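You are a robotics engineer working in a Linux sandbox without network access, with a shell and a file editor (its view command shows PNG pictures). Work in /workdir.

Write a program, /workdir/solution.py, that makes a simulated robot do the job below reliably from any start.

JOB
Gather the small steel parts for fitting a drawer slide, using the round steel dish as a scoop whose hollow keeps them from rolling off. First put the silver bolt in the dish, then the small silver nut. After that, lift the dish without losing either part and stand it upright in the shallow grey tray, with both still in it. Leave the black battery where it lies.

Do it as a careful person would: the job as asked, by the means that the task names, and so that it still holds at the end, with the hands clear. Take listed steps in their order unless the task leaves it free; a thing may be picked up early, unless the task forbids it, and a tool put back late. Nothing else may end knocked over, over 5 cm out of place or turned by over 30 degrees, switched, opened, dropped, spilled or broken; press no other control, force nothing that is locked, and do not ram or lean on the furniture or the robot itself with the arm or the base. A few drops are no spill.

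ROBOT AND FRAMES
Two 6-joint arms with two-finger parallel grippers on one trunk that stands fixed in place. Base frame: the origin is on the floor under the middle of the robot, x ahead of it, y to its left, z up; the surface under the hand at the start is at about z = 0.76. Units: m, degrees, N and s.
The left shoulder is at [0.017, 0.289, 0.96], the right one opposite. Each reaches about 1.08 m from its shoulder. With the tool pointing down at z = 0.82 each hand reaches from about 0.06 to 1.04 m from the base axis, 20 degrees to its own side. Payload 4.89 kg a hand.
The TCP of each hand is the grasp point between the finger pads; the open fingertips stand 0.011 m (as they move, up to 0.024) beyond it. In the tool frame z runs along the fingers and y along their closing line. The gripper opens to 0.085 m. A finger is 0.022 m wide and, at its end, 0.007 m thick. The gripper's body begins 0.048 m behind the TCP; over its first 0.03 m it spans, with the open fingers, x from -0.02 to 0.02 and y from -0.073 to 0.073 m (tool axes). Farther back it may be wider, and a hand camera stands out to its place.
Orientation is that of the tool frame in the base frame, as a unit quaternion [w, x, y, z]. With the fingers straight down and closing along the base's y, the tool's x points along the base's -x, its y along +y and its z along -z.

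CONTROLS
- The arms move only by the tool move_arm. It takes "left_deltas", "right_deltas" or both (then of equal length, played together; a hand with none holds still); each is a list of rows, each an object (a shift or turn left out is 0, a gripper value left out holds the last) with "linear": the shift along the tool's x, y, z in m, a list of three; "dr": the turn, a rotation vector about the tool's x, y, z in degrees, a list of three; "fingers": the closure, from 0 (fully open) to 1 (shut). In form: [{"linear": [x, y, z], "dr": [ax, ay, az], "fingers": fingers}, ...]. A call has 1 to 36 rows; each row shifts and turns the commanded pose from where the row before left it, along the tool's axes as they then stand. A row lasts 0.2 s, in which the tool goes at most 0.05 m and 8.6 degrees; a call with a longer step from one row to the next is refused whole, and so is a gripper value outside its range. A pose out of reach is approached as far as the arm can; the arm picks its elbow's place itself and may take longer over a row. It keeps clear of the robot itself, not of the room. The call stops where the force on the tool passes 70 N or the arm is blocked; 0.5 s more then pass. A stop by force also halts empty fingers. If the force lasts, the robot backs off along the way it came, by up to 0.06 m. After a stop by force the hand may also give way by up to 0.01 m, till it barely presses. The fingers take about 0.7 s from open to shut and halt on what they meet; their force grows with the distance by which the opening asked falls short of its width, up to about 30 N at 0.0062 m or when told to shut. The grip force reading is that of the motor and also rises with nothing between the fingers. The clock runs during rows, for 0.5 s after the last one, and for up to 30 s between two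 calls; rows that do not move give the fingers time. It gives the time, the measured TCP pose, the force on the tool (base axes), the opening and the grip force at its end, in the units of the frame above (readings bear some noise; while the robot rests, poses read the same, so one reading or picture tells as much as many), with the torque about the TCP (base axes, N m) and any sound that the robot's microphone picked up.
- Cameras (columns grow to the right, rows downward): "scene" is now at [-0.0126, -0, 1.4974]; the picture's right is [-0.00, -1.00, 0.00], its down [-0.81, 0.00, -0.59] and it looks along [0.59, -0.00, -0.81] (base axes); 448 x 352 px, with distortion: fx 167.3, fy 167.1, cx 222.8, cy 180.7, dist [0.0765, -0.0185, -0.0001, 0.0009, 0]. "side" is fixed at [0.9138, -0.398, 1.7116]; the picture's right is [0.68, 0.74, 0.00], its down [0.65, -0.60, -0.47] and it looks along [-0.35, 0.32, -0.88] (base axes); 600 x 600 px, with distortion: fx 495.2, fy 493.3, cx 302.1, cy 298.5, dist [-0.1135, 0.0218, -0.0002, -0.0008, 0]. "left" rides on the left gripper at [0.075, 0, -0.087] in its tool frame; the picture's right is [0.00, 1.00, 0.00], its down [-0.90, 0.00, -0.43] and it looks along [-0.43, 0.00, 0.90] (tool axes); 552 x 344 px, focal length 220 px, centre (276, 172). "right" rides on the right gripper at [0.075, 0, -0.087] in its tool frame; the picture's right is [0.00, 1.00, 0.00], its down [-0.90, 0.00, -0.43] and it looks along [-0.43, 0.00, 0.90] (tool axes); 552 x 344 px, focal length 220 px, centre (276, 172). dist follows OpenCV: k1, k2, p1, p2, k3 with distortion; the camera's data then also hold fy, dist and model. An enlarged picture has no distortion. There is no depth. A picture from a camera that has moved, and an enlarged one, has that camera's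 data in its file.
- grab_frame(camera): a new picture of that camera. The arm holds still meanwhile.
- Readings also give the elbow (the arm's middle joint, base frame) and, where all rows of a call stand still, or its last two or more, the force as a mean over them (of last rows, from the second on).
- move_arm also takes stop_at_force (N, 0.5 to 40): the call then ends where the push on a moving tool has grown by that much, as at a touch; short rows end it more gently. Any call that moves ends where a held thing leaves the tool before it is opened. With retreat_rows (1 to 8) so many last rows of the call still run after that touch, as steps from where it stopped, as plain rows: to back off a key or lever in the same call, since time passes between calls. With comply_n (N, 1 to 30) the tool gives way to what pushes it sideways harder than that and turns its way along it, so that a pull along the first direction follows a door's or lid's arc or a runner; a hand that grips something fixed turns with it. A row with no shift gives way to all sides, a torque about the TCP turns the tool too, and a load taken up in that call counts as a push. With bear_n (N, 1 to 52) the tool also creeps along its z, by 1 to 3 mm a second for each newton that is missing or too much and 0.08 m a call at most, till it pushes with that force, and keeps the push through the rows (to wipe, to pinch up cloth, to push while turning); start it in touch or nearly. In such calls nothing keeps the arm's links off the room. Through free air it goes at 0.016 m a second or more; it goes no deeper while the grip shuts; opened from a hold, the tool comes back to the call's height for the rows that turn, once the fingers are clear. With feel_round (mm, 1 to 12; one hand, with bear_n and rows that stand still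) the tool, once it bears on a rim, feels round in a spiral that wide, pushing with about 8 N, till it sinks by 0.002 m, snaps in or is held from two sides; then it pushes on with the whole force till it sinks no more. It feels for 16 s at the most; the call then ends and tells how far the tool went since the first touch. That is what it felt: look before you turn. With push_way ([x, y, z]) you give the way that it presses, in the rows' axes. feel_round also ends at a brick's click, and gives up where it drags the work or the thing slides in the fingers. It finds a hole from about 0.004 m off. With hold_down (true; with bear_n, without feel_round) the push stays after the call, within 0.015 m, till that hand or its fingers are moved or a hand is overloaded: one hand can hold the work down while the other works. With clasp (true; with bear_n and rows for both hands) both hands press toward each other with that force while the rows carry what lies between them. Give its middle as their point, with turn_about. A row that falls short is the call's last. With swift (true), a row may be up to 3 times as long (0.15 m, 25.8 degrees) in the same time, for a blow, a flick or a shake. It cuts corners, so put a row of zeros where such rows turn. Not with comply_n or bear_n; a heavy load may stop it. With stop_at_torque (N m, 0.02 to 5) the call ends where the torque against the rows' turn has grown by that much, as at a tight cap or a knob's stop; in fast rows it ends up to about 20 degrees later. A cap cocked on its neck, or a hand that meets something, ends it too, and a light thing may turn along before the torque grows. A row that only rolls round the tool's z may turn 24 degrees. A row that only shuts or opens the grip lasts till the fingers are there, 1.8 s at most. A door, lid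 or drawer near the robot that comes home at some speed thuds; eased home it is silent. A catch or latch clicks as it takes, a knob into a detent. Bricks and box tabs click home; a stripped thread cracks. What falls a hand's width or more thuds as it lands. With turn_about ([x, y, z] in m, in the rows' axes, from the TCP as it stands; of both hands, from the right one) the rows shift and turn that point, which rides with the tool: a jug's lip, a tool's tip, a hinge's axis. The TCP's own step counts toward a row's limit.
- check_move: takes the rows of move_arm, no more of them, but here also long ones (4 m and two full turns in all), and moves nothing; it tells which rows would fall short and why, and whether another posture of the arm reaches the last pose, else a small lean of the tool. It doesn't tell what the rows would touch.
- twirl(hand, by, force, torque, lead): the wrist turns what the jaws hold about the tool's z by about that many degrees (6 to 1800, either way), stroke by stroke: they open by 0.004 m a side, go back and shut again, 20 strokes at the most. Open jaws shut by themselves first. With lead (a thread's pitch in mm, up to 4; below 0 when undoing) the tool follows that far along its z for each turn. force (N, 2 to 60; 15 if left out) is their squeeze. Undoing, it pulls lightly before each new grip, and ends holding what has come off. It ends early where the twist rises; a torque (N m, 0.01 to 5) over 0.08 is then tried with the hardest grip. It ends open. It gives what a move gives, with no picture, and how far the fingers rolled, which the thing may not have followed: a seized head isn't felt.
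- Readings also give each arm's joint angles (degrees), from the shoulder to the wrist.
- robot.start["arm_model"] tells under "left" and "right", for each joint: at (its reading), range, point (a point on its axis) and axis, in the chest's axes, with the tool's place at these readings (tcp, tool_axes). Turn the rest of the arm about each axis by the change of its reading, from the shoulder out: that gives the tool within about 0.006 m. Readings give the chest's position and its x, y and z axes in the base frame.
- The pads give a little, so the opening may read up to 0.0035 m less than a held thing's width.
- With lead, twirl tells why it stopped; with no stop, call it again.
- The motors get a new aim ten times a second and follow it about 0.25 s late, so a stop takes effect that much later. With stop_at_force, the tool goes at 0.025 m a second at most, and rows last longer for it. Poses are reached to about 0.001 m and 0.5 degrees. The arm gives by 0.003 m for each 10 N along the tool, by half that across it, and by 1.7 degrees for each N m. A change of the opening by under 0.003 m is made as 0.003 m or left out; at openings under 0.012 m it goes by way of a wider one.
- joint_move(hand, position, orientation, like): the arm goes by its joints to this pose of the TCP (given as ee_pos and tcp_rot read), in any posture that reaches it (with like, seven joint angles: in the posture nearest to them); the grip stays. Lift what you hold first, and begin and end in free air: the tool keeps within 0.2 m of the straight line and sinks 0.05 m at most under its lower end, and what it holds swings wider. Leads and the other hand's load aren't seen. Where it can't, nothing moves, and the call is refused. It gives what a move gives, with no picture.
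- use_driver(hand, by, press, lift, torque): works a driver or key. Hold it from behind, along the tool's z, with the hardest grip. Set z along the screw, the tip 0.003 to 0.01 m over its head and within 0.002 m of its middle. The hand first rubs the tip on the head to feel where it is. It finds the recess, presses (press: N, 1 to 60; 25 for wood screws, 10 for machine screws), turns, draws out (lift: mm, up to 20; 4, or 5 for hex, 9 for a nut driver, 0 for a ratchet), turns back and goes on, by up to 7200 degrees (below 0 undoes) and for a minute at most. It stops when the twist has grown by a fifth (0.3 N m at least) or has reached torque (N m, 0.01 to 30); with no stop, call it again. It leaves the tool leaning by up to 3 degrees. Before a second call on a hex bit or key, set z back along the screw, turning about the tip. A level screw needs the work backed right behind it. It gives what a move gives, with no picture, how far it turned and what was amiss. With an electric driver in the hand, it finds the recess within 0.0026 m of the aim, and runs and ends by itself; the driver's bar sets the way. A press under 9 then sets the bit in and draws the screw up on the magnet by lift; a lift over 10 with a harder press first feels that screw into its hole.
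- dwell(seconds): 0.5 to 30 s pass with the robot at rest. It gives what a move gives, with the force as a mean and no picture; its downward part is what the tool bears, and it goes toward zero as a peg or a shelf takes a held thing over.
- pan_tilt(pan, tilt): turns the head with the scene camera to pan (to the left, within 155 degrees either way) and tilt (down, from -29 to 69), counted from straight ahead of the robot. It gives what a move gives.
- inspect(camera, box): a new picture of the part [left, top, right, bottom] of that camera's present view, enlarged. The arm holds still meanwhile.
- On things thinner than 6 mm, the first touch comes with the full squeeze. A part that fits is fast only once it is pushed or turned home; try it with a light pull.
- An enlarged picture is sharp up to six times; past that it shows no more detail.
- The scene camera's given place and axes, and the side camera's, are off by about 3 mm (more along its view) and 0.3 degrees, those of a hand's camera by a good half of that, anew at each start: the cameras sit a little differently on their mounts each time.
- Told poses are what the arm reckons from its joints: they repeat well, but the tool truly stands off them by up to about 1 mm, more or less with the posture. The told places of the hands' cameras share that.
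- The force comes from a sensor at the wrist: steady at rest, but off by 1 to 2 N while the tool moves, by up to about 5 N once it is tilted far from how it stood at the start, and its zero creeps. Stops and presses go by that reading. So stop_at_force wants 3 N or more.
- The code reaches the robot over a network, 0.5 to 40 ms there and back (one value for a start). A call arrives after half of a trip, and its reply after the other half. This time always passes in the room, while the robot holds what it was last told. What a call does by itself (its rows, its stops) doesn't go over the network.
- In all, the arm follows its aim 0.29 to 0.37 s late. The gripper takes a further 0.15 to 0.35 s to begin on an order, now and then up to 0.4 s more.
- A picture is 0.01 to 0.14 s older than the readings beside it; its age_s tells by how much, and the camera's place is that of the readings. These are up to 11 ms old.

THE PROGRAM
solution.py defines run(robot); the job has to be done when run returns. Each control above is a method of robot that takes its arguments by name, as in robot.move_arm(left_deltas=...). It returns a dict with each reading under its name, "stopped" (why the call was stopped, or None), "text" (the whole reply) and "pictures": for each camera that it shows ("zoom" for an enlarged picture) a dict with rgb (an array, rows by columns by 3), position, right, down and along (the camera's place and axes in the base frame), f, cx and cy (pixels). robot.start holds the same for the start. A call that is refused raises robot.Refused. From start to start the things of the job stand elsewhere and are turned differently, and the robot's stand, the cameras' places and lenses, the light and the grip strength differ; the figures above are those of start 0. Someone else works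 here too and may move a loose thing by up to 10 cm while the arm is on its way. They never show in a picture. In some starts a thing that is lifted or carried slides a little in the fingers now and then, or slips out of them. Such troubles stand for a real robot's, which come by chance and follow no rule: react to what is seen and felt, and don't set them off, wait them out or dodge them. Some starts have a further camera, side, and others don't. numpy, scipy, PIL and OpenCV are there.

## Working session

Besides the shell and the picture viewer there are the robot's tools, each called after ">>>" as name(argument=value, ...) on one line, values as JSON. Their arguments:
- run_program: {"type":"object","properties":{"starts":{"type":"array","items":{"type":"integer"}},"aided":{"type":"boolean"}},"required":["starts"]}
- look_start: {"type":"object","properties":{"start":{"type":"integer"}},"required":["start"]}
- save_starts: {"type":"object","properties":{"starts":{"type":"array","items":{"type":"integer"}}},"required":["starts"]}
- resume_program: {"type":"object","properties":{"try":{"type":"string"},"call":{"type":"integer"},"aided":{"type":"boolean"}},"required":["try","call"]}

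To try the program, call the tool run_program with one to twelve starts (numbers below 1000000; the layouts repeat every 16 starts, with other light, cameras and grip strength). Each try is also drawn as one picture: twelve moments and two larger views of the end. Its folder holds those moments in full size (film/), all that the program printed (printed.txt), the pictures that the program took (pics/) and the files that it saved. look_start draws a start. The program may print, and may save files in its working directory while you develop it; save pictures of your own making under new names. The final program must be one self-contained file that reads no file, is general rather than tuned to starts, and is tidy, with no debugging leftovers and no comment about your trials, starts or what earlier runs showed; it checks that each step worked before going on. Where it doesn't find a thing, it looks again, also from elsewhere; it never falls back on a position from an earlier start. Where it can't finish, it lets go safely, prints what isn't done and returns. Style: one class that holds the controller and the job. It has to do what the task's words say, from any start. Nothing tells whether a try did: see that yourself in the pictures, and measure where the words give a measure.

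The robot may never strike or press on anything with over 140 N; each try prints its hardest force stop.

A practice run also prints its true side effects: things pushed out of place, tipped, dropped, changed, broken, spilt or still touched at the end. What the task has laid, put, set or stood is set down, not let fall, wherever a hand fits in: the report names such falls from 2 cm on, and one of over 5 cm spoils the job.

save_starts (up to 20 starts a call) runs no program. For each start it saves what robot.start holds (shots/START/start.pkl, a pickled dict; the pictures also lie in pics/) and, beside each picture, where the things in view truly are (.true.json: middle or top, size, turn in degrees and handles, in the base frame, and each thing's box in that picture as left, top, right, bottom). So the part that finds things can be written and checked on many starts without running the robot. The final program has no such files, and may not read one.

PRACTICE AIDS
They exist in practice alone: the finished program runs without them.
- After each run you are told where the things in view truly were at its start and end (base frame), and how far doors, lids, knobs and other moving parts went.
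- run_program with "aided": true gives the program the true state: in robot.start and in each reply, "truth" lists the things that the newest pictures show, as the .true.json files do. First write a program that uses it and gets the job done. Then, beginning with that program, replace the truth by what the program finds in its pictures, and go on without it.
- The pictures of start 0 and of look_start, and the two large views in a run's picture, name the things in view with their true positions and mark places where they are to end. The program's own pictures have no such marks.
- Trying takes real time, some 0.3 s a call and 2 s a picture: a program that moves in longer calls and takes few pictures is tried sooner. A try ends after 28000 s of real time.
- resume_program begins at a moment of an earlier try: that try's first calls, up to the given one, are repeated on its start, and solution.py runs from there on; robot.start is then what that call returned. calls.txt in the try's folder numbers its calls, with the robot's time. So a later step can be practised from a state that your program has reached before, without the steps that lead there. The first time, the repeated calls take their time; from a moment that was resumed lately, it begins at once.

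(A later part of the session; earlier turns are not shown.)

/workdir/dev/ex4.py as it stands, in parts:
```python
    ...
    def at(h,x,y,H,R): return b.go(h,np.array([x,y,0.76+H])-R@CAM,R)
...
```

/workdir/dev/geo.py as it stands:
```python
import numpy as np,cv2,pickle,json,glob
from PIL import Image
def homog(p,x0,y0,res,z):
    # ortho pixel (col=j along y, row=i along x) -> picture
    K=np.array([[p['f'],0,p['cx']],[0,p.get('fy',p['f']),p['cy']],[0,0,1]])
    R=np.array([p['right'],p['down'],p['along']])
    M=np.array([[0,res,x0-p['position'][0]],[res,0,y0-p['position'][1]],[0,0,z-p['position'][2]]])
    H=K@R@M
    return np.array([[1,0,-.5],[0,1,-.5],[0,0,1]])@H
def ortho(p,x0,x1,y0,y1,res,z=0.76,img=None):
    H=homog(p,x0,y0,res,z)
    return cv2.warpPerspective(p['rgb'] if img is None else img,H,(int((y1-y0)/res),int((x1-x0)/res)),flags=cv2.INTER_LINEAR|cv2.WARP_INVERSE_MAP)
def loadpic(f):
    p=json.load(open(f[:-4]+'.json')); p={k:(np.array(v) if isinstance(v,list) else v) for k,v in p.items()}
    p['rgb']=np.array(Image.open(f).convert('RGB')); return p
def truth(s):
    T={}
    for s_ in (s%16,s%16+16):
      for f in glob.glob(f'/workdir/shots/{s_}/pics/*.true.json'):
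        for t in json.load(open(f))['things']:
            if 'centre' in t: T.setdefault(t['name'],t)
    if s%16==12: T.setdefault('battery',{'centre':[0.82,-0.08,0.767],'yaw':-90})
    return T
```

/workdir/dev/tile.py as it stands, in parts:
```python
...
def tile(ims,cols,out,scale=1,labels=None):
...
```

>>> run_program(starts=[100,101,102,103,104,105,106,107], aided=true)

```text
start 100: the program ran to its end; ended at 28 s after 50 calls; force stops 0; side effects: none; picture: runs/007_start100/film.png
truly, at the start (base frame, m): bolt middle [0.361, 0.117, 0.769], turned -51.0 degrees; steel dish middle [0.422, -0.09, 0.784], turned 79.0 degrees; nut middle [0.77, -0.144, 0.764], turned -82.0 degrees; bench tray top [0.455, 0.339, 0.763], turned 147.0 degrees; bench tray middle [0.455, 0.339, 0.771], turned 147.0 degrees; battery middle [0.68, 0.069, 0.767], turned -90.0 degrees
truly, at the end (base frame, m): bolt middle [0.361, 0.117, 0.769], turned -51.0 degrees; steel dish middle [0.422, -0.09, 0.784], turned 79.0 degrees; nut middle [0.77, -0.144, 0.764], turned -82.0 degrees; bench tray top [0.455, 0.339, 0.763], turned 147.0 degrees; battery middle [0.68, 0.069, 0.767], turned -90.0 degrees; bench tray middle [0.455, 0.339, 0.771], turned 147.0 degrees
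go right [ 0.45 -0.33  1.1 ] err [-0.3  0.   0.1]  [-0.4, -0.6, 0.1] 0.0852 
go left [0.8388 0.3    1.0613] err [-0.9 -0.4  0.8]  [-0.1, -0.6, 0.0] 0.0852 
go left [0.5188 0.3    1.0613] err [ 0.6  0.9 -0.5]  [0.7, -1.0, -0.1] 0.0852 
go left [0.4 0.6 1.1] err [-0.3 -1.3 -0.6]  [0.6, -0.8, 0.6] 0.0852 
go right [ 0.5188 -0.33    1.0613] err [-0.7  0.2  0.4]  [-0.5, -0.5, 0.3] 0.0852 
go right [ 0.8388 -0.33    1.0613] err [ 0.3 -1.2  0.1]  [-0.2, -0.5, 0.6] 0.0852 
go right [0.8388 0.     1.0613] err [  -1.2 -208.5   -1.6]  [-0.5, -0.6, -0.1] 0.0852 
go right [0.5188 0.     1.0613] err [-0.5 -0.9  0.5]  [-0.4, -0.5, -0.5] 0.0852 
go right [0.436 0.117 0.893] err [-0.6  0.1  0.8]  [-0.1, 0.2, 0.3] 0.0852 
go right [ 0.845 -0.144  0.893] err [-0.4 -0.5  0.8]  [-0.5, 0.3, 0.4] 0.0852 
go right [0.755 0.069 0.893] err [ 1.4  0.4 -2.1]  [0.0, 0.1, 0.3] 0.0852 
go right [ 0.497 -0.09   0.973] err [-0.8  0.   1. ]  [0.1, 0.0, 0.0] 0.0852

start 101: the program ran to its end; ended at 27 s after 50 calls; force stops 0; side effects: none; picture: runs/007_start101/film.png
truly, at the start (base frame, m): bolt middle [0.359, -0.24, 0.769], turned -117.0 degrees; steel dish middle [0.55, -0.12, 0.784], turned -70.0 degrees; nut middle [0.8, -0.345, 0.764], turned 58.0 degrees; bench tray top [0.43, 0.182, 0.763], turned -67.0 degrees; bench tray middle [0.43, 0.182, 0.771], turned -67.0 degrees; old tape strip middle [0.573, -0.435, 0.763]; battery middle [0.68, -0.091, 0.767], turned -90.0 degrees
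truly, at the end (base frame, m): bolt middle [0.359, -0.24, 0.769], turned -117.0 degrees; steel dish middle [0.55, -0.12, 0.784], turned -70.0 degrees; nut middle [0.8, -0.345, 0.764], turned 58.0 degrees; bench tray top [0.43, 0.182, 0.763], turned -67.0 degrees; battery middle [0.68, -0.091, 0.767], turned -90.0 degrees; old tape strip middle [0.573, -0.435, 0.763]; bench tray middle [0.43, 0.182, 0.771], turned -67.0 degrees
go right [ 0.45 -0.33  1.1 ] err [-0.3  0.4  0.2]  [0.2, -0.4, -0.8] 0.0852 
go left [0.8388 0.3    1.0613] err [ 0.  -0.5  0.5]  [0.1, -0.5, 0.4] 0.0852 
go left [0.5188 0.3    1.0613] err [-0.3 -0.1 -0.2]  [0.5, -0.1, 0.0] 0.0852 
go left [0.4 0.6 1.1] err [-1.3 -0.2  1.6]  [0.0, 0.2, 0.3] 0.0852 
go right [ 0.5188 -0.33    1.0613] err [ 0.1 -0.1 -0.1]  [0.4, -0.5, -0.8] 0.0852 
go right [ 0.8388 -0.33    1.0613] err [0.2 0.7 1.7]  [0.1, -0.5, -0.8] 0.0852 
go right [0.8388 0.     1.0613] err [-1.200e+00 -2.083e+02 -2.000e-01]  [-0.1, -0.5, -0.5] 0.0852 
go right [0.5188 0.     1.0613] err [ 0.   0.6 -0.3]  [0.2, -0.6, -1.3] 0.0852 
go right [ 0.434 -0.24   0.893] err [-1.5 -0.7  0.8]  [-0.2, 0.7, 0.0] 0.0852 
go right [ 0.875 -0.345  0.893] err [ 0.2 -2.2  3.2]  [-0.5, 0.7, -0.1] 0.0852 
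go right [ 0.755 -0.091  0.893] err [-1.2  0.3 -1.4]  [0.2, 0.2, 0.2] 0.0852 
go right [ 0.625 -0.12   0.973] err [ 0.1 -0.8 -0.3]  [-0.4, -0.2, -0.1] 0.0852

start 102: the program ran to its end; ended at 26 s after 50 calls; force stops 0; side effects: none; picture: runs/007_start102/film.png
truly, at the start (base frame, m): bolt middle [0.581, -0.152, 0.769], turned 107.0 degrees; steel dish middle [0.383, -0.012, 0.784], turned 153.0 degrees; nut middle [0.781, -0.186, 0.764], turned -11.0 degrees; bench tray top [0.488, 0.415, 0.763], turned 177.0 degrees; bench tray middle [0.488, 0.415, 0.771], turned 177.0 degrees; old tape strip middle [0.573, -0.435, 0.763]
truly, at the end (base frame, m): bolt middle [0.581, -0.152, 0.769], turned 107.0 degrees; steel dish middle [0.383, -0.012, 0.784], turned 153.0 degrees; nut middle [0.781, -0.186, 0.764], turned -11.0 degrees; bench tray top [0.488, 0.415, 0.763], turned 177.0 degrees; battery middle [0.769, 0.02, 0.767], turned -90.0 degrees; bench tray middle [0.488, 0.415, 0.771], turned 177.0 degrees
go right [ 0.45 -0.33  1.1 ] err [-0.3  0.1  0.4]  [1.2, 1.3, -1.1] 0.085 
go left [0.8388 0.3    1.0613] err [-0.9  0.   1.2]  [-0.4, 0.0, 0.2] 0.085 
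go left [0.5188 0.3    1.0613] err [-0.6  0.5 -1.8]  [-0.3, -0.3, -0.1] 0.085 
go left [0.4 0.6 1.1] err [0.7 0.1 0. ]  [-0.3, -0.2, 0.4] 0.085 
go right [ 0.5188 -0.33    1.0613] err [-0.1 -0.1  0.5]  [0.8, 1.0, -0.6] 0.085 
go right [ 0.8388 -0.33    1.0613] err [-0.1  0.3  1.6]  [0.7, 1.1, -0.7] 0.085 
go right [0.8388 0.     1.0613] err [-1.30e+00 -2.09e+02  1.00e-01]  [0.8, 0.3, -1.3] 0.085 
go right [0.5188 0.     1.0613] err [-0.1  1.1 -1.4]  [1.3, 0.6, -1.1] 0.085 
go right [ 0.656 -0.152  0.893] err [ 0.  -0.7  0.6]  [-0.3, 0.2, -0.1] 0.085 
go right [ 0.856 -0.186  0.893] err [-0.7 -0.2  0.1]  [-0.3, 0.2, 0.0] 0.085 
go right [0.844 0.02  0.893] err [0.  0.7 0.7]  [0.0, -0.1, 0.3] 0.085 
go right [ 0.458 -0.012  0.973] err [-0.4 -2.1 -1.7]  [0.1, -0.1, 0.0] 0.085

start 103: the program ran to its end; ended at 26 s after 50 calls; force stops 0; side effects: none; picture: runs/007_start103/film.png
truly, at the start (base frame, m): bolt middle [0.417, 0.034, 0.769], turned -22.0 degrees; steel dish middle [0.534, 0.2, 0.784], turned 109.0 degrees; nut middle [0.447, -0.109, 0.764], turned -31.0 degrees; bench tray top [0.854, 0.444, 0.763], turned 166.0 degrees; bench tray middle [0.854, 0.444, 0.771], turned 166.0 degrees
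truly, at the end (base frame, m): bolt middle [0.417, 0.034, 0.769], turned -22.0 degrees; steel dish middle [0.534, 0.2, 0.784], turned 109.0 degrees; nut middle [0.447, -0.109, 0.764], turned -31.0 degrees; bench tray top [0.854, 0.444, 0.763], turned 166.0 degrees; battery middle [0.73, 0.16, 0.767], turned -90.0 degrees; bench tray middle [0.854, 0.444, 0.771], turned 166.0 degrees
go right [ 0.45 -0.33  1.1 ] err [ 0.2 -0.4  0.1]  [0.1, 0.2, -0.3] 0.0852 
go left [0.8388 0.3    1.0613] err [ 0.4  0.1 -0.5]  [-0.5, -0.3, -0.6] 0.0852 
go left [0.5188 0.3    1.0613] err [-1.2  1.  -0.9]  [-0.1, 0.1, -0.4] 0.0852 
go left [0.4 0.6 1.1] err [ 1.2 -0.5  1.6]  [0.3, -0.5, -0.2] 0.0852 
go right [ 0.5188 -0.33    1.0613] err [-0.1 -0.1  0.3]  [-0.2, -0.2, 0.1] 0.0852 
go right [ 0.8388 -0.33    1.0613] err [0.  1.5 0.3]  [-0.3, -0.2, 0.5] 0.0852 
go right [0.8388 0.     1.0613] err [-1.80e+00 -2.07e+02 -1.00e-01]  [0.2, -0.4, -0.1] 0.0852 
go right [0.5188 0.     1.0613] err [ 0.6  0.8 -0.5]  [0.4, 0.1, -0.5] 0.0852 
go right [0.492 0.034 0.893] err [-0.9  0.8  0.8]  [-0.6, -0.6, -0.3] 0.0852 
go right [ 0.522 -0.109  0.893] err [-0.2 -0.9 -0.3]  [0.1, 0.6, 0.2] 0.0852 
go right [0.805 0.16  0.893] err [-26.6 -24.7  -0.9]  [-0.1, 0.0, 0.2] 0.0852 
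go right [0.609 0.2   0.973] err [ 0.7 -0.6 -0.3]  [0.1, -0.8, 0.1] 0.0852

start 104: the program ran to its end; ended at 26 s after 50 calls; force stops 0; side effects: none; picture: runs/007_start104/film.png
truly, at the start (base frame, m): bolt middle [0.533, -0.197, 0.769], turned 19.0 degrees; steel dish middle [0.739, -0.289, 0.784], turned -157.0 degrees; nut middle [0.394, -0.307, 0.764], turned -76.0 degrees; bench tray top [0.59, 0.055, 0.763], turned 53.0 degrees; bench tray middle [0.59, 0.055, 0.771], turned 53.0 degrees; old tape strip middle [0.623, -0.485, 0.763]
truly, at the end (base frame, m): bolt middle [0.533, -0.197, 0.769], turned 19.0 degrees; steel dish middle [0.739, -0.289, 0.784], turned -157.0 degrees; nut middle [0.394, -0.307, 0.764], turned -76.0 degrees; bench tray top [0.59, 0.055, 0.763], turned 53.0 degrees; battery middle [0.73, -0.146, 0.767], turned -90.0 degrees; old tape strip middle [0.623, -0.485, 0.763]
go right [ 0.45 -0.33  1.1 ] err [0.3 0.4 0.2]  [-0.3, 0.2, 0.0] 0.0851 
go left [0.8388 0.3    1.0613] err [-0.5 -0.1  0.5]  [-0.5, -0.1, -1.1] 0.0851 
go left [0.5188 0.3    1.0613] err [ 0.2 -0.5 -0.6]  [0.0, -0.4, -0.6] 0.0851 
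go left [0.4 0.6 1.1] err [1.1 0.4 0.6]  [0.2, -0.3, -0.1] 0.0851 
go right [ 0.5188 -0.33    1.0613] err [-0.6  0.1  0.2]  [-0.2, 0.2, -0.3] 0.0851 
go right [ 0.8388 -0.33    1.0613] err [0.6 1.  0.6]  [-0.1, 0.1, -0.1] 0.0851 
go right [0.8388 0.     1.0613] err [  -1.9 -207.    -0.5]  [-0.4, 0.2, -0.4] 0.0851 
go right [0.5188 0.     1.0613] err [ 0.  -1.8  0. ]  [0.0, 0.4, -0.2] 0.0851 
go right [ 0.608 -0.197  0.893] err [-0.5 -0.1 -0.1]  [0.0, 0.1, -0.1] 0.0851 
go right [ 0.469 -0.307  0.893] err [-0.4  0.8 -0.4]  [0.4, 0.2, -0.8] 0.0851 
go right [ 0.805 -0.146  0.893] err [ 1.1 -2.3  0.5]  [0.1, -0.8, -0.1] 0.0851 
go right [ 0.814 -0.289  0.973] err [-0.1  0.   0.5]  [0.2, 0.1, -0.6] 0.0851

start 105: the program ran to its end; ended at 27 s after 50 calls; force stops 0; side effects: none; picture: runs/007_start105/film.png
truly, at the start (base frame, m): bolt middle [0.491, -0.381, 0.769], turned -57.0 degrees; steel dish middle [0.61, 0.033, 0.784], turned -136.0 degrees; nut middle [0.891, -0.113, 0.764], turned 155.0 degrees; bench tray top [0.803, 0.344, 0.763], turned 94.0 degrees; old tape strip middle [0.673, -0.535, 0.763]; battery middle [0.78, -0.022, 0.767], turned -90.0 degrees; bench tray middle [0.803, 0.344, 0.771], turned 94.0 degrees
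truly, at the end (base frame, m): bolt middle [0.491, -0.381, 0.769], turned -57.0 degrees; steel dish middle [0.61, 0.033, 0.784], turned -136.0 degrees; nut middle [0.891, -0.113, 0.764], turned 155.0 degrees; bench tray top [0.803, 0.344, 0.763], turned 94.0 degrees; battery middle [0.78, -0.022, 0.767], turned -90.0 degrees; bench tray middle [0.803, 0.344, 0.771], turned 94.0 degrees
go right [ 0.45 -0.33  1.1 ] err [-0.3 -0.2  0.2]  [-0.5, -0.3, -0.8] 0.0851 
go left [0.8388 0.3    1.0613] err [ 0.2  1.  -1.2]  [0.9, 0.3, -0.7] 0.0851 
go left [0.5188 0.3    1.0613] err [-1.5 -0.9  1.3]  [0.8, 0.4, -0.6] 0.0851 
go left [0.4 0.6 1.1] err [ 0.3  0.4 -0.5]  [0.8, -0.2, 0.1] 0.0851 
go right [ 0.5188 -0.33    1.0613] err [-0.5  0.1  0.1]  [-0.4, 0.1, 0.2] 0.0851 
go right [ 0.8388 -0.33    1.0613] err [-0.1 -0.1  2.3]  [-1.5, 0.3, -1.0] 0.0851 
go right [0.8388 0.     1.0613] err [  -0.9 -207.8    0.5]  [-0.5, -0.7, 0.4] 0.0851 
go right [0.5188 0.     1.0613] err [ 0.  -0.6  0.6]  [-0.6, 0.5, 0.3] 0.0851 
go right [ 0.566 -0.381  0.893] err [-0.5  0.1 -0.6]  [-1.3, -0.5, -0.7] 0.0851 
go right [ 0.966 -0.113  0.893] err [-41.6 -26.4  -3.2]  [-0.4, -0.1, -0.4] 0.0851 
go right [ 0.855 -0.022  0.893] err [ 0.2 -0.4  0.6]  [-0.5, 0.0, -0.3] 0.0851 
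go right [0.685 0.033 0.973] err [ 0.1 -0.5 -0.4]  [-0.4, 0.1, -0.3] 0.0851

start 106: the program ran to its end; ended at 30 s after 50 calls; force stops 0; side effects: none; picture: runs/007_start106/film.png
truly, at the start (base frame, m): bolt middle [0.454, -0.379, 0.769], turned 98.0 degrees; steel dish middle [0.517, -0.041, 0.784], turned 76.0 degrees; nut middle [0.469, -0.297, 0.764], turned -72.0 degrees; bench tray top [0.745, 0.334, 0.763], turned -165.0 degrees; battery middle [0.659, -0.03, 0.767], turned -90.0 degrees; old tape strip middle [0.673, -0.485, 0.763]; bench tray middle [0.745, 0.334, 0.771], turned -165.0 degrees
truly, at the end (base frame, m): bolt middle [0.454, -0.379, 0.769], turned 98.0 degrees; steel dish middle [0.517, -0.041, 0.784], turned 76.0 degrees; nut middle [0.469, -0.297, 0.764], turned -72.0 degrees; bench tray top [0.745, 0.334, 0.763], turned -165.0 degrees; battery middle [0.659, -0.03, 0.767], turned -90.0 degrees
go right [ 0.45 -0.33  1.1 ] err [ 0.1 -0.1  0.1]  [-0.6, 0.1, 0.1] 0.0853 
go left [0.8388 0.3    1.0613] err [-0.3 -0.7  1.1]  [0.6, -0.7, 0.4] 0.0853 
go left [0.5188 0.3    1.0613] err [ 0.3  0.4 -1.8]  [0.6, -0.2, 0.3] 0.0853 
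go left [0.4 0.6 1.1] err [-0.8 -0.3  0. ]  [0.3, -0.4, 0.0] 0.0853 
go right [ 0.5188 -0.33    1.0613] err [-0.1  0.4  0.7]  [-1.7, -0.2, 0.1] 0.0853 
go right [ 0.8388 -0.33    1.0613] err [-0.6  1.   2.8]  [-0.8, -0.3, -0.2] 0.0853 
go right [0.8388 0.     1.0613] err [  -1.2 -207.4    1. ]  [-0.3, -0.2, 0.6] 0.0853 
go right [0.5188 0.     1.0613] err [ 0.4 -0.6 -1.9]  [-0.9, 0.3, 0.4] 0.0853 
go right [ 0.529 -0.379  0.893] err [ 2.2  0.4 -0.9]  [-0.3, 0.1, 1.1] 0.0853 
go right [ 0.544 -0.297  0.893] err [ 0.  -0.4  0.3]  [-0.1, -0.4, 0.5] 0.0853 
go right [ 0.734 -0.03   0.893] err [-2.6  1.8  0.2]  [-0.2, -0.6, 0.2] 0.0853 
go right [ 0.592 -0.041  0.973] err [ 1.2 -0.5 -0.8]  [0.2, 0.0, -0.1] 0.0853

start 107: the program ran to its end; ended at 26 s after 50 calls; force stops 0; side effects: none; picture: runs/007_start107/film.png
truly, at the start (base frame, m): bolt middle [0.53, -0.285, 0.769], turned -54.0 degrees; steel dish middle [0.599, -0.132, 0.784], turned 98.0 degrees; nut middle [0.596, -0.414, 0.764], turned 170.0 degrees; bench tray top [0.799, 0.244, 0.763], turned -28.0 degrees; old tape strip middle [0.573, -0.535, 0.763]
truly, at the end (base frame, m): bolt middle [0.53, -0.285, 0.769], turned -54.0 degrees; steel dish middle [0.599, -0.132, 0.784], turned 98.0 degrees; nut middle [0.596, -0.414, 0.764], turned 170.0 degrees; bench tray top [0.799, 0.244, 0.763], turned -28.0 degrees; battery middle [0.806, -0.08, 0.767], turned -90.0 degrees; bench tray middle [0.799, 0.244, 0.771], turned -28.0 degrees
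go right [ 0.45 -0.33  1.1 ] err [-1.   0.2  0. ]  [-0.2, -0.4, -0.2] 0.0851 
go left [0.8388 0.3    1.0613] err [-0.4 -0.8  0.9]  [0.0, 0.2, -0.1] 0.0851 
go left [0.5188 0.3    1.0613] err [0.6 0.2 0.1]  [0.4, 0.5, -0.4] 0.0851 
go left [0.4 0.6 1.1] err [-1.7 -0.6  1.2]  [0.0, -0.4, -0.3] 0.0851 
go right [ 0.5188 -0.33    1.0613] err [-0.9  0.4 -0.1]  [-0.8, 0.1, -0.6] 0.0851 
go right [ 0.8388 -0.33    1.0613] err [ 0.5 -0.7  1.5]  [-0.4, -0.1, -0.1] 0.0851 
go right [0.8388 0.     1.0613] err [  -1.4 -208.3   -0.5]  [-0.8, 0.0, -0.2] 0.0851 
go right [0.5188 0.     1.0613] err [ 0.5 -0.7  0. ]  [-0.5, -0.5, -0.4] 0.0851 
go right [ 0.605 -0.285  0.893] err [-0.5 -0.2  0.5]  [0.0, 0.3, -0.3] 0.0851 
go right [ 0.671 -0.414  0.893] err [-1.  -0.8  0.9]  [0.0, -0.3, -0.1] 0.0851 
go right [ 0.881 -0.08   0.893] err [-1.3  1.7  0.7]  [-0.4, -0.5, -0.2] 0.0851 
go right [ 0.674 -0.132  0.973] err [ 1.3 -0.3 -1.6]  [-0.4, -0.5, -0.3] 0.0851
```

```bash
cd /workdir; cat > dev/data.py <<'E'
import pickle,glob
def load(run):
    out=[]
    for f in sorted(glob.glob(f'/workdir/runs/{run}/*.pkl')):
        d=pickle.load(open(f,'rb')); d['name']=f.split('/')[-1][4:-4]; out.append(d)
    return out
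E
python3 - <<'E'
import sys; sys.path.insert(0,'dev')
from geo import *; from tile import tile; from data import load
ims=[];lab=[]
for name,z in (('bolt',0.767),('nut',0.768),('battery',0.767)):
  for s in range(100,108):
    D=load(f'007_start{s}')
    d=[x for x in D if x['name']==name][0]; c=d['truth'][name]['centre']
    ims.append(ortho(d['pic'][1],c[0]-.035,c[0]+.035,c[1]-.035,c[1]+.035,0.07/230,z)); lab.append(s)
  for s in range(100,108):
    D=load(f'007_start{s}'); c=D[-1]['truth'][name]['centre']
    best=None
    for d in D:
        if d['name']!='survey': continue
        for p in d['pic'][1:]:
            o=ortho(p,c[0]-.035,c[0]+.035,c[1]-.035,c[1]+.035,0.07/230,z)
            k=(o.max(2)>0).mean()-0.1*np.linalg.norm(p['position'][:2]-c[:2])
            if best is None or k>best[0]: best=(k,o)
    ims.append(best[1]); lab.append(s)
tile(ims,8,'v/a.png',1,lab)
E
```

```text
(no output)
```

View /workdir/v/a.png

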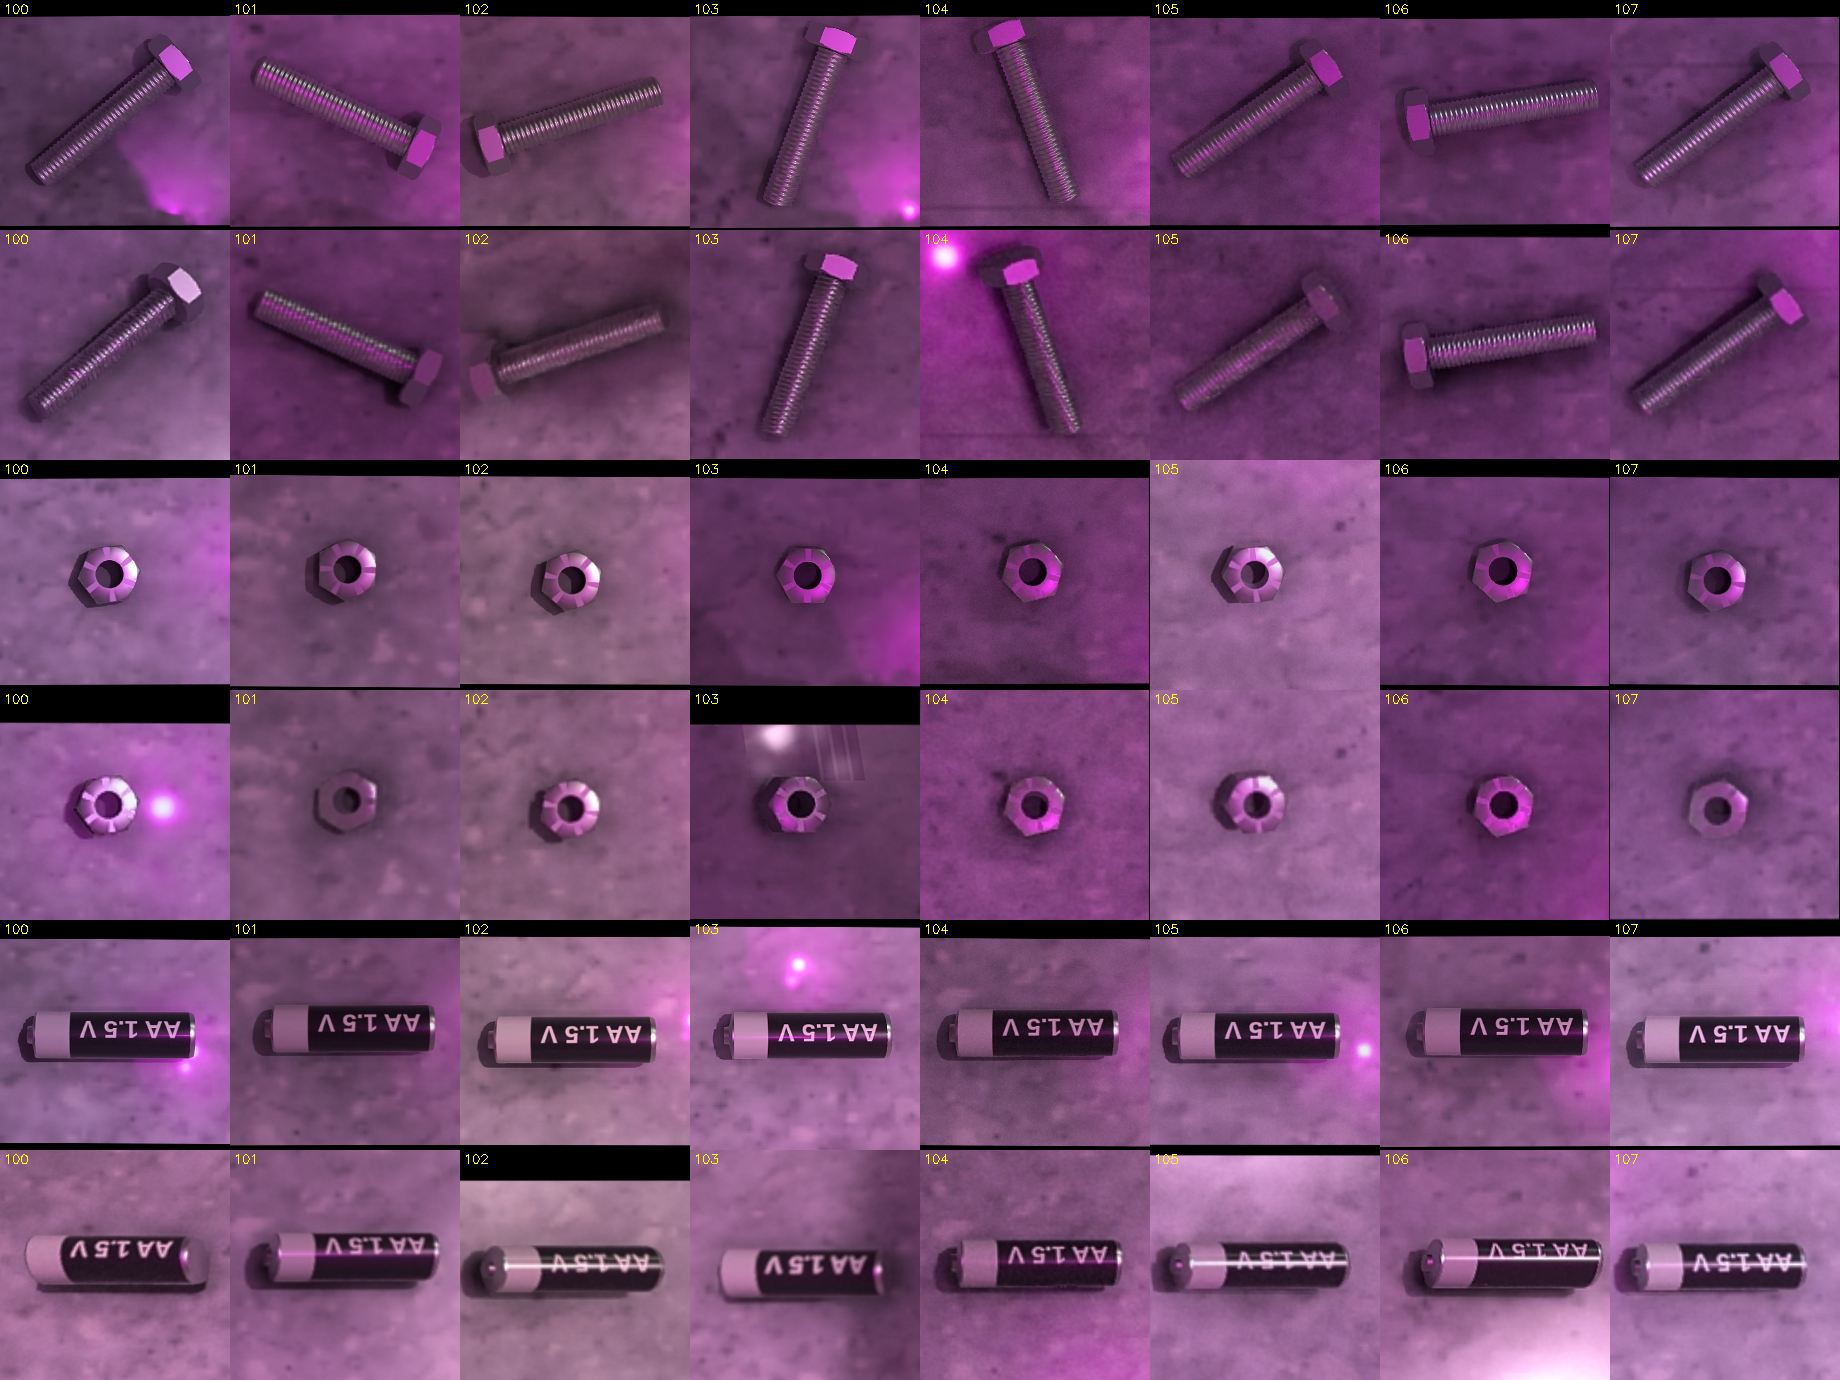

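```bash
cd /workdir; cat > dev/vis.py <<'E'
import numpy as np, cv2
from scipy import fft, ndimage, optimize
from collections import namedtuple

def line(a, b, weight=1.0, step=0.0004):
    n = max(2, int(abs(b - a) / step))
    return np.array([a + (b - a) * (np.arange(n) + 0.5) / n, np.full(n, -((b - a) / abs(b - a)) ** 2), np.full(n, weight*abs(b-a)/n)])
def ring(r, weight=1.0, step=0.0004):
    n = int(2 * np.pi * r / step)
    u = np.exp(2j * np.pi * np.arange(n) / n)
    return np.array([r * u, u ** 2, np.full(n, weight*2*np.pi*r/n)])
def polygon(c, weight=1.0):
    return np.hstack([line(a, b, weight) for a, b in zip(c, np.roll(c, -1))])
def box(x0, x1, w, weight=1.0):
    return polygon(np.array([x0 - .5j * w, x1 - .5j * w, x1 + .5j * w, x0 + .5j * w]), weight)
Shape=namedtuple('Shape','pts height res period turns')
def shape(parts,height,res,period,turns):
    p=np.hstack(parts); p[2]/=p[2].real.sum()
    return Shape(p,height,res,period,turns)
SH={
 'nut':shape([ring(0.0042,2.0),polygon(0.0096*np.exp(1j*np.pi/3*np.arange(6)))],0.007,0.0005,60,4),
 'bolt':shape([line(-0.028+s*0.0049j,0.021+s*0.0049j) for s in(-1,1)]+[line(x-0.003j,x+0.003j,0.6) for x in np.arange(-0.027,0.021,0.0015)]+[box(0.022,0.0287,0.018)],0.009,0.0005,360,60),
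 'battery':shape([box(-0.025,0.025,0.014)],0.007,0.0007,180,36),
 'steel dish':shape([ring(0.0645),ring(0.0600)],0.049,0.0012,360,1),
 'bench tray':shape([box(-0.1,0.1,0.24),box(-0.094,0.094,0.228,0.5)],0.018,0.0025,180,72),
}
def ground(p,uv,z):
    uv=np.atleast_2d(uv).astype(float)
    d=p['along']+np.outer((uv[:,0]-p['cx'])/p['f'],p['right'])+np.outer((uv[:,1]-p['cy'])/p['f'],p['down'])
    t=(z-p['position'][2])/np.minimum(d[:,2],-0.3)
    return p['position'][:2]+d[:,:2]*t[:,None]
def plan(p,lo,hi,res,z):
    K=np.array([[p['f'],0,p['cx']-.5],[0,p['f'],p['cy']-.5],[0,0,1]])
    R=np.array([p['right'],p['down'],p['along']])
    c=p['position']
    H=K@R@np.array([[res,0,lo[0]-c[0]],[0,res,lo[1]-c[1]],[0,0,z-c[2]]])
    size=tuple(int(v) for v in (np.array(hi)-lo)/res+1)
    img=np.log(p['rgb'].astype(np.float32)+10)
    k=res*p['f']/(c[2]-z)
    if k>1.2: img=cv2.GaussianBlur(img,(0,0),0.4*k)
    o=cv2.warpPerspective(img,H,size,flags=cv2.INTER_CUBIC|cv2.WARP_INVERSE_MAP,borderMode=cv2.BORDER_REPLICATE)
    m=cv2.warpPerspective(np.ones(img.shape[:2],np.uint8),H,size,flags=cv2.INTER_NEAREST|cv2.WARP_INVERSE_MAP)
    return o,cv2.erode(m,np.ones((5,5),np.uint8)).astype(np.float32)
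KT=6; SG=0.5
def edges(o,m):
    o=cv2.GaussianBlur(o,(0,0),SG)
    gx=cv2.Scharr(o,cv2.CV_32F,1,0)/32; gy=cv2.Scharr(o,cv2.CV_32F,0,1)/32
    J=((gx+1j*gy)**2).sum(2); M=(gx*gx+gy*gy).sum(2)
    w=(61,61)
    tau=np.exp(cv2.blur(np.log(M+1e-6)*m,w)/(cv2.blur(m,w)+1e-3))
    return m*J/(M+KT*tau)
def match(p,name,near=None,reach=None,n=3,z0=0.76):
    S=SH[name]; z=z0+S.height; res=S.res
    h,w=p['rgb'].shape[:2]
    g=ground(p,[[0,0],[w,0],[0,h],[w,h]],z); lo,hi=g.min(0),g.max(0)
    r=np.abs(S.pts[0]).max()
    if near is not None: lo=np.maximum(lo,np.array(near)-reach-r); hi=np.minimum(hi,np.array(near)+reach+r)
    lo=np.maximum(lo,[0.2,-0.8]); hi=np.minimum(hi,[1.15,0.8])
    if (hi-lo).min()<r: return []
    o,m=plan(p,lo,hi,res,z); E=edges(o,m)
    pad=int(r/res)+2
    size=[fft.next_fast_len(s+pad) for s in E.shape]
    F=fft.fft2(cv2.GaussianBlur(E.real,(0,0),0.8)+1j*cv2.GaussianBlur(E.imag,(0,0),0.8),size)
    best=np.full(E.shape,-1.,np.float32); arg=np.zeros(E.shape)
    for a in np.arange(S.turns)*np.radians(S.period)/S.turns:
        u=np.exp(1j*a); q=S.pts[0]*u/res
        T=np.zeros(size,np.complex64)
        np.add.at(T,(np.round(q.imag).astype(int),np.round(q.real).astype(int)),S.pts[1]*u*u*S.pts[2])
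        s=fft.ifft2(F*np.conj(fft.fft2(T))).real[:E.shape[0],:E.shape[1]]
        arg[s>best]=a; best=np.maximum(best,s)
    def score(v):
        u=np.exp(1j*v[2]*res/r); q=S.pts[0]*u/res+v[0]+1j*v[1]
        e=ndimage.map_coordinates(E,[q.imag,q.real],order=1)
        return -(e*np.conj(S.pts[1]*u*u*S.pts[2])).real.sum()
    out=[]
    for _ in range(n):
        i,j=np.unravel_index(best.argmax(),best.shape)
        v0=np.array([j,i,arg[i,j]*r/res])
        f=optimize.minimize(score,v0,method='Nelder-Mead',options=dict(initial_simplex=v0+np.vstack([np.zeros(3),np.eye(3)]),xatol=0.1,fatol=1e-3))
        out.append((-f.fun,lo+f.x[:2]*res,np.degrees(f.x[2]*res/r)))
        cv2.circle(best,(int(j),int(i)),int(r/res),-1,-1)
    return sorted(out,key=lambda t:-t[0])
E
cat > dev/t1.py <<'E'
import sys,time; sys.path.insert(0,'/workdir/dev')
from vis import *; import vis; from data import load
names=sys.argv[1].split(',')
for a in sys.argv[2:]: exec(a,vis.__dict__)
for name in names:
  t0=time.time()
  for s in range(100,108):
    D=load(f'007_start{s}'); T=D[-1]['truth']; c=np.array(T[name]['centre'][:2])
    tp=[];fp=[];cl=''
    for d in D:
        pics=d['pic'][:1] if name in('steel dish','bench tray') else d['pic'][1:]
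        if d['name']!='survey' and d['name']!=name.replace(' ',''): continue
        for p in pics:
            for sc,xy,a in match(p,name):
                e=np.linalg.norm(xy-c)
                if e<0.008:
                    if d['name']=='survey': tp.append(round(sc,2))
                    else: cl='close %.2f err %s da %.0f'%(sc,((xy-c)*1000).round(1),(a-T[name]['yaw']+SH[name].period/2)%SH[name].period-SH[name].period/2)
                else:
                    o=min(T,key=lambda k:np.linalg.norm(xy-T[k]['centre'][:2])); dd=np.linalg.norm(xy-T[o]['centre'][:2])
                    fp.append((round(float(sc),2),o[:6] if dd<0.08 else str(xy.round(2))))
    print(name,s,[float(x) for x in tp],cl,'FP',sorted(fp)[::-1][:3])
  print(time.time()-t0)
E
python3 dev/t1.py nut,steel\ dish & python3 dev/t1.py "bench tray" > /tmp/o1; wait; cat /tmp/o1;  python3 dev/t1.py bolt & python3 dev/t1.py battery > /tmp/o1; wait; cat /tmp/o1
```

```text
nut 100 [0.73, 0.75, 0.73, 0.75] close 0.80 err [-0.4 -1.9] da -1 FP [(0.46, '[ 0.5  -0.23]'), (0.43, '[ 0.77 -0.23]'), (0.43, '[ 0.77 -0.23]')]
nut 101 [0.74, 0.21, 0.71] close 0.78 err [-1.8  0.7] da 1 FP [(0.47, '[ 0.5  -0.22]'), (0.45, '[ 0.77 -0.11]'), (0.44, '[0.5  0.07]')]
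nut 102 [0.66, 0.77, 0.64, 0.73] close 0.75 err [ 1.5 -1.1] da -1 FP [(0.46, '[ 0.5  -0.22]'), (0.42, '[0.5  0.06]'), (0.41, 'nut')]
nut 103 [0.77, 0.77, 0.88, 0.86] close 0.85 err [0.1 0.7] da 0 FP [(0.48, '[ 0.51 -0.22]'), (0.47, '[0.5  0.06]'), (0.44, '[ 0.78 -0.22]')]
nut 104 [0.79] close 0.85 err [-1.1 -0.8] da -0 FP [(0.41, 'bolt'), (0.35, 'batter'), (0.34, '[ 0.43 -0.12]')]
nut 105 [0.75, 0.74] close 0.74 err [ 0.  -3.2] da 0 FP [(0.42, '[ 0.51 -0.23]'), (0.41, '[0.51 0.05]'), (0.41, '[ 0.79 -0.23]')]
nut 106 [0.83, 0.68] close 0.83 err [-1.3  2.3] da 0 FP [(0.49, '[0.51 0.06]'), (0.47, '[ 0.51 -0.22]'), (0.45, '[ 0.78 -0.12]')]
nut 107 [0.76] close 0.81 err [ 1.6 -2.4] da 0 FP [(0.45, 'bolt'), (0.43, '[ 0.77 -0.23]'), (0.43, '[ 0.77 -0.23]')]
8.237454414367676
steel dish 100 [0.26, 0.86, 0.54] close 0.55 err [-0.1 -1.4] da -79 FP [(0.22, 'bench '), (0.22, '[ 1.11 -0.08]'), (0.21, 'old ta')]
steel dish 101 [0.4, 0.74, 0.62] close 0.54 err [-2.   0.1] da 71 FP [(0.25, '[ 1.03 -0.77]'), (0.23, '[1.03 0.64]'), (0.22, 'bench ')]
steel dish 102 [0.46, 0.73, 0.6] close 0.57 err [ 1.3 -0.8] da -153 FP [(0.23, 'bench '), (0.23, '[1.03 0.66]'), (0.23, '[0.46 0.34]')]
steel dish 103 [0.67, 0.83] close 0.64 err [-0.3  0.8] da -109 FP [(0.23, 'bench '), (0.23, 'bench '), (0.22, '[0.89 0.56]')]
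steel dish 104 [0.63, 0.72, 0.6, 0.24] close 0.54 err [-0.4 -0.7] da 157 FP [(0.2, '[0.67 0.02]'), (0.19, '[1.11 0.06]'), (0.18, 'bench ')]
steel dish 105 [0.57, 0.59, 0.66] close 0.61 err [ 0.4 -2.7] da 137 FP [(0.25, 'bench '), (0.25, 'bench '), (0.23, 'bench ')]
steel dish 106 [0.55, 0.6, 0.58] close 0.47 err [-0.9  1.7] da -76 FP [(0.23, 'bench '), (0.22, 'bench '), (0.22, 'bench ')]
steel dish 107 [0.48, 0.53, 0.52] close 0.55 err [ 1.1 -2.4] da -98 FP [(0.22, 'old ta'), (0.2, 'bench '), (0.2, 'bench ')]
3.1681888103485107
bench tray 100 [0.79, 0.56]  FP [(0.26, '[1.1  0.66]'), (0.26, '[0.58 0.54]'), (0.25, '[ 0.88 -0.34]')]
bench tray 101 [0.66]  FP [(0.69, 'bench '), (0.27, '[0.63 0.26]'), (0.25, 'bench ')]
bench tray 102 [0.84]  FP [(0.51, 'bench '), (0.3, '[0.41 0.17]'), (0.26, '[0.41 0.16]')]
bench tray 103 [0.75]  FP [(0.34, 'bench '), (0.34, '[0.78 0.23]'), (0.3, 'bench ')]
bench tray 104 [0.61, 0.71]  FP [(0.66, 'bench '), (0.31, '[0.73 0.22]'), (0.28, '[0.77 0.18]')]
bench tray 105 [0.82]  FP [(0.74, 'bench '), (0.29, 'bench '), (0.28, 'bench ')]
bench tray 106 [0.71, 0.74]  FP [(0.4, 'bench '), (0.26, '[0.82 0.12]'), (0.25, 'bench ')]
bench tray 107 [0.8, 0.55]  FP [(0.41, 'bench '), (0.37, 'bench '), (0.29, '[0.81 0.49]')]
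8.191219091415405
bolt 100 [] close 0.22 err [-0.3 -2. ] da -179 FP [(0.34, '[0.46 0.19]'), (0.28, '[0.45 0.2 ]'), (0.26, '[0.44 0.2 ]')]
bolt 101 [0.25, 0.25] close 0.24 err [-1.3  0. ] da -180 FP [(0.28, 'batter'), (0.27, '[0.38 0.05]'), (0.25, '[0.56 0.13]')]
bolt 102 [0.18]  FP [(0.29, '[0.57 0.53]'), (0.25, '[0.42 0.54]'), (0.24, '[0.39 0.32]')]
bolt 103 [] close 0.13 err [0.7 0.3] da -176 FP [(0.27, 'batter'), (0.25, '[0.82 0.58]'), (0.25, '[ 0.33 -0.12]')]
bolt 104 [0.18, 0.11] close 0.18 err [-0.7 -1.4] da -178 FP [(0.28, '[0.46 0.03]'), (0.26, '[0.73 0.08]'), (0.25, '[0.73 0.04]')]
bolt 105 [0.2] close 0.21 err [-0.9 -3.6] da -178 FP [(0.32, '[0.7  0.44]'), (0.25, '[0.91 0.43]'), (0.25, '[0.76 0.44]')]
bolt 106 [0.33, 0.34] close 0.33 err [-2.6  1.4] da -179 FP [(0.26, '[ 0.38 -0.44]'), (0.25, 'batter'), (0.25, '[0.81 0.45]')]
bolt 107 []  FP [(0.23, '[0.81 0.11]'), (0.22, '[0.68 0.18]'), (0.22, '[ 0.3  -0.28]')]
44.73461699485779
battery 100 [0.49] close 0.71 err [-0.2 -2.2] da 0 FP [(0.61, '[0.45 0.19]'), (0.59, '[0.43 0.21]'), (0.59, '[0.41 0.22]')]
battery 101 [0.73, 0.67] close 0.70 err [-2.4  2.9] da 0 FP [(0.65, '[0.55 0.12]'), (0.65, '[0.38 0.27]'), (0.65, '[0.37 0.27]')]
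battery 102 [0.56, 0.51, 0.62, 0.65] close 0.62 err [ 1. -2.] da 1 FP [(0.7, '[0.42 0.54]'), (0.68, '[0.56 0.29]'), (0.65, '[0.54 0.29]')]
battery 103 [0.68] close 0.67 err [0.2 3.3] da 0 FP [(0.71, '[0.81 0.58]'), (0.63, '[0.84 0.57]'), (0.62, '[0.87 0.56]')]
battery 104 [0.75, 0.65] close 0.65 err [-0.   0.8] da 1 FP [(0.64, '[0.73 0.07]'), (0.62, '[0.57 0.19]'), (0.61, '[ 0.61 -0.08]')]
battery 105 [0.47, 0.62] close 0.63 err [ 0.2 -3.8] da 0 FP [(0.61, '[0.7  0.44]'), (0.57, '[0.72 0.44]'), (0.56, '[0.77 0.44]')]
battery 106 [] close 0.74 err [-0.9  3.5] da 0 FP [(0.69, '[0.79 0.46]'), (0.66, 'batter'), (0.63, '[0.65 0.43]')]
battery 107 [0.65, 0.65] close 0.66 err [ 1.  -0.3] da 1 FP [(0.44, 'bolt'), (0.43, '[0.81 0.1 ]'), (0.42, '[ 0.31 -0.07]')]
15.466372728347778
```

```bash
cd /workdir; cat > dev/t2.py <<'E'
import sys; sys.path.insert(0,'/workdir/dev')
from vis import *; from data import load; from tile import tile
def show(E,g=1.3):
    h=(np.angle(E)%(2*np.pi))/(2*np.pi)*180
    return cv2.cvtColor(np.dstack([h,np.full_like(h,255),np.clip(abs(E)*g*255,0,255)]).astype(np.uint8),cv2.COLOR_HSV2RGB)
ims=[]
for kind in ('bolt','survey'):
  for s in range(100,108):
    D=load(f'007_start{s}'); T=D[-1]['truth']['bolt']; c=np.array(T['centre'][:2])
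    best=None
    for d in D:
        if d['name']!=kind: continue
        for p in d['pic'][1:]:
            o,m=plan(p,c-0.045,c+0.045,0.0004,0.769)
            k=m.mean()-0.1*np.linalg.norm(p['position'][:2]-c[:2])
            if best is None or k>best[0]: best=(k,o,m)
    _,o,m=best
    M=cv2.getRotationMatrix2D((112.5,112.5),T['yaw'],1); o=cv2.warpAffine(o,M,o.shape[:2],flags=cv2.INTER_CUBIC); m=cv2.warpAffine(m,M,o.shape[:2])
    E=edges(o,m)
    ims.append(show(E)[70:155])
    g=o[104:122,80:170].mean((0,2)); g=g-ndimage.gaussian_filter1d(g,4); F=abs(np.fft.rfft(g*np.hanning(len(g)),1024)); k=F.argmax(); print(s,kind,'period mm',1024/k*0.4,'amp',(F[k]/len(g)*4).round(3))
tile(ims,4,'v/a.png',2)
E
python3 dev/t2.py
```

```text
100 bolt period mm 1.5003663003663004 amp 0.11
101 bolt period mm 1.5170370370370372 amp 0.167
102 bolt period mm 1.4948905109489052 amp 0.169
103 bolt period mm 1.5003663003663004 amp 0.026Traceback (most recent call last):
  File "/workdir/dev/t2.py", line 19, in <module>
    E=edges(o,m)
  File "/workdir/dev/vis.py", line 50, in edges
    tau=np.exp(cv2.blur(np.log(M+1e-6)*m,w)/(cv2.blur(m,w)+1e-3))
                        ~~~~~~~~~~~~~~^~
ValueError: operands could not be broadcast together with shapes (226,225) (225,226) 
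```

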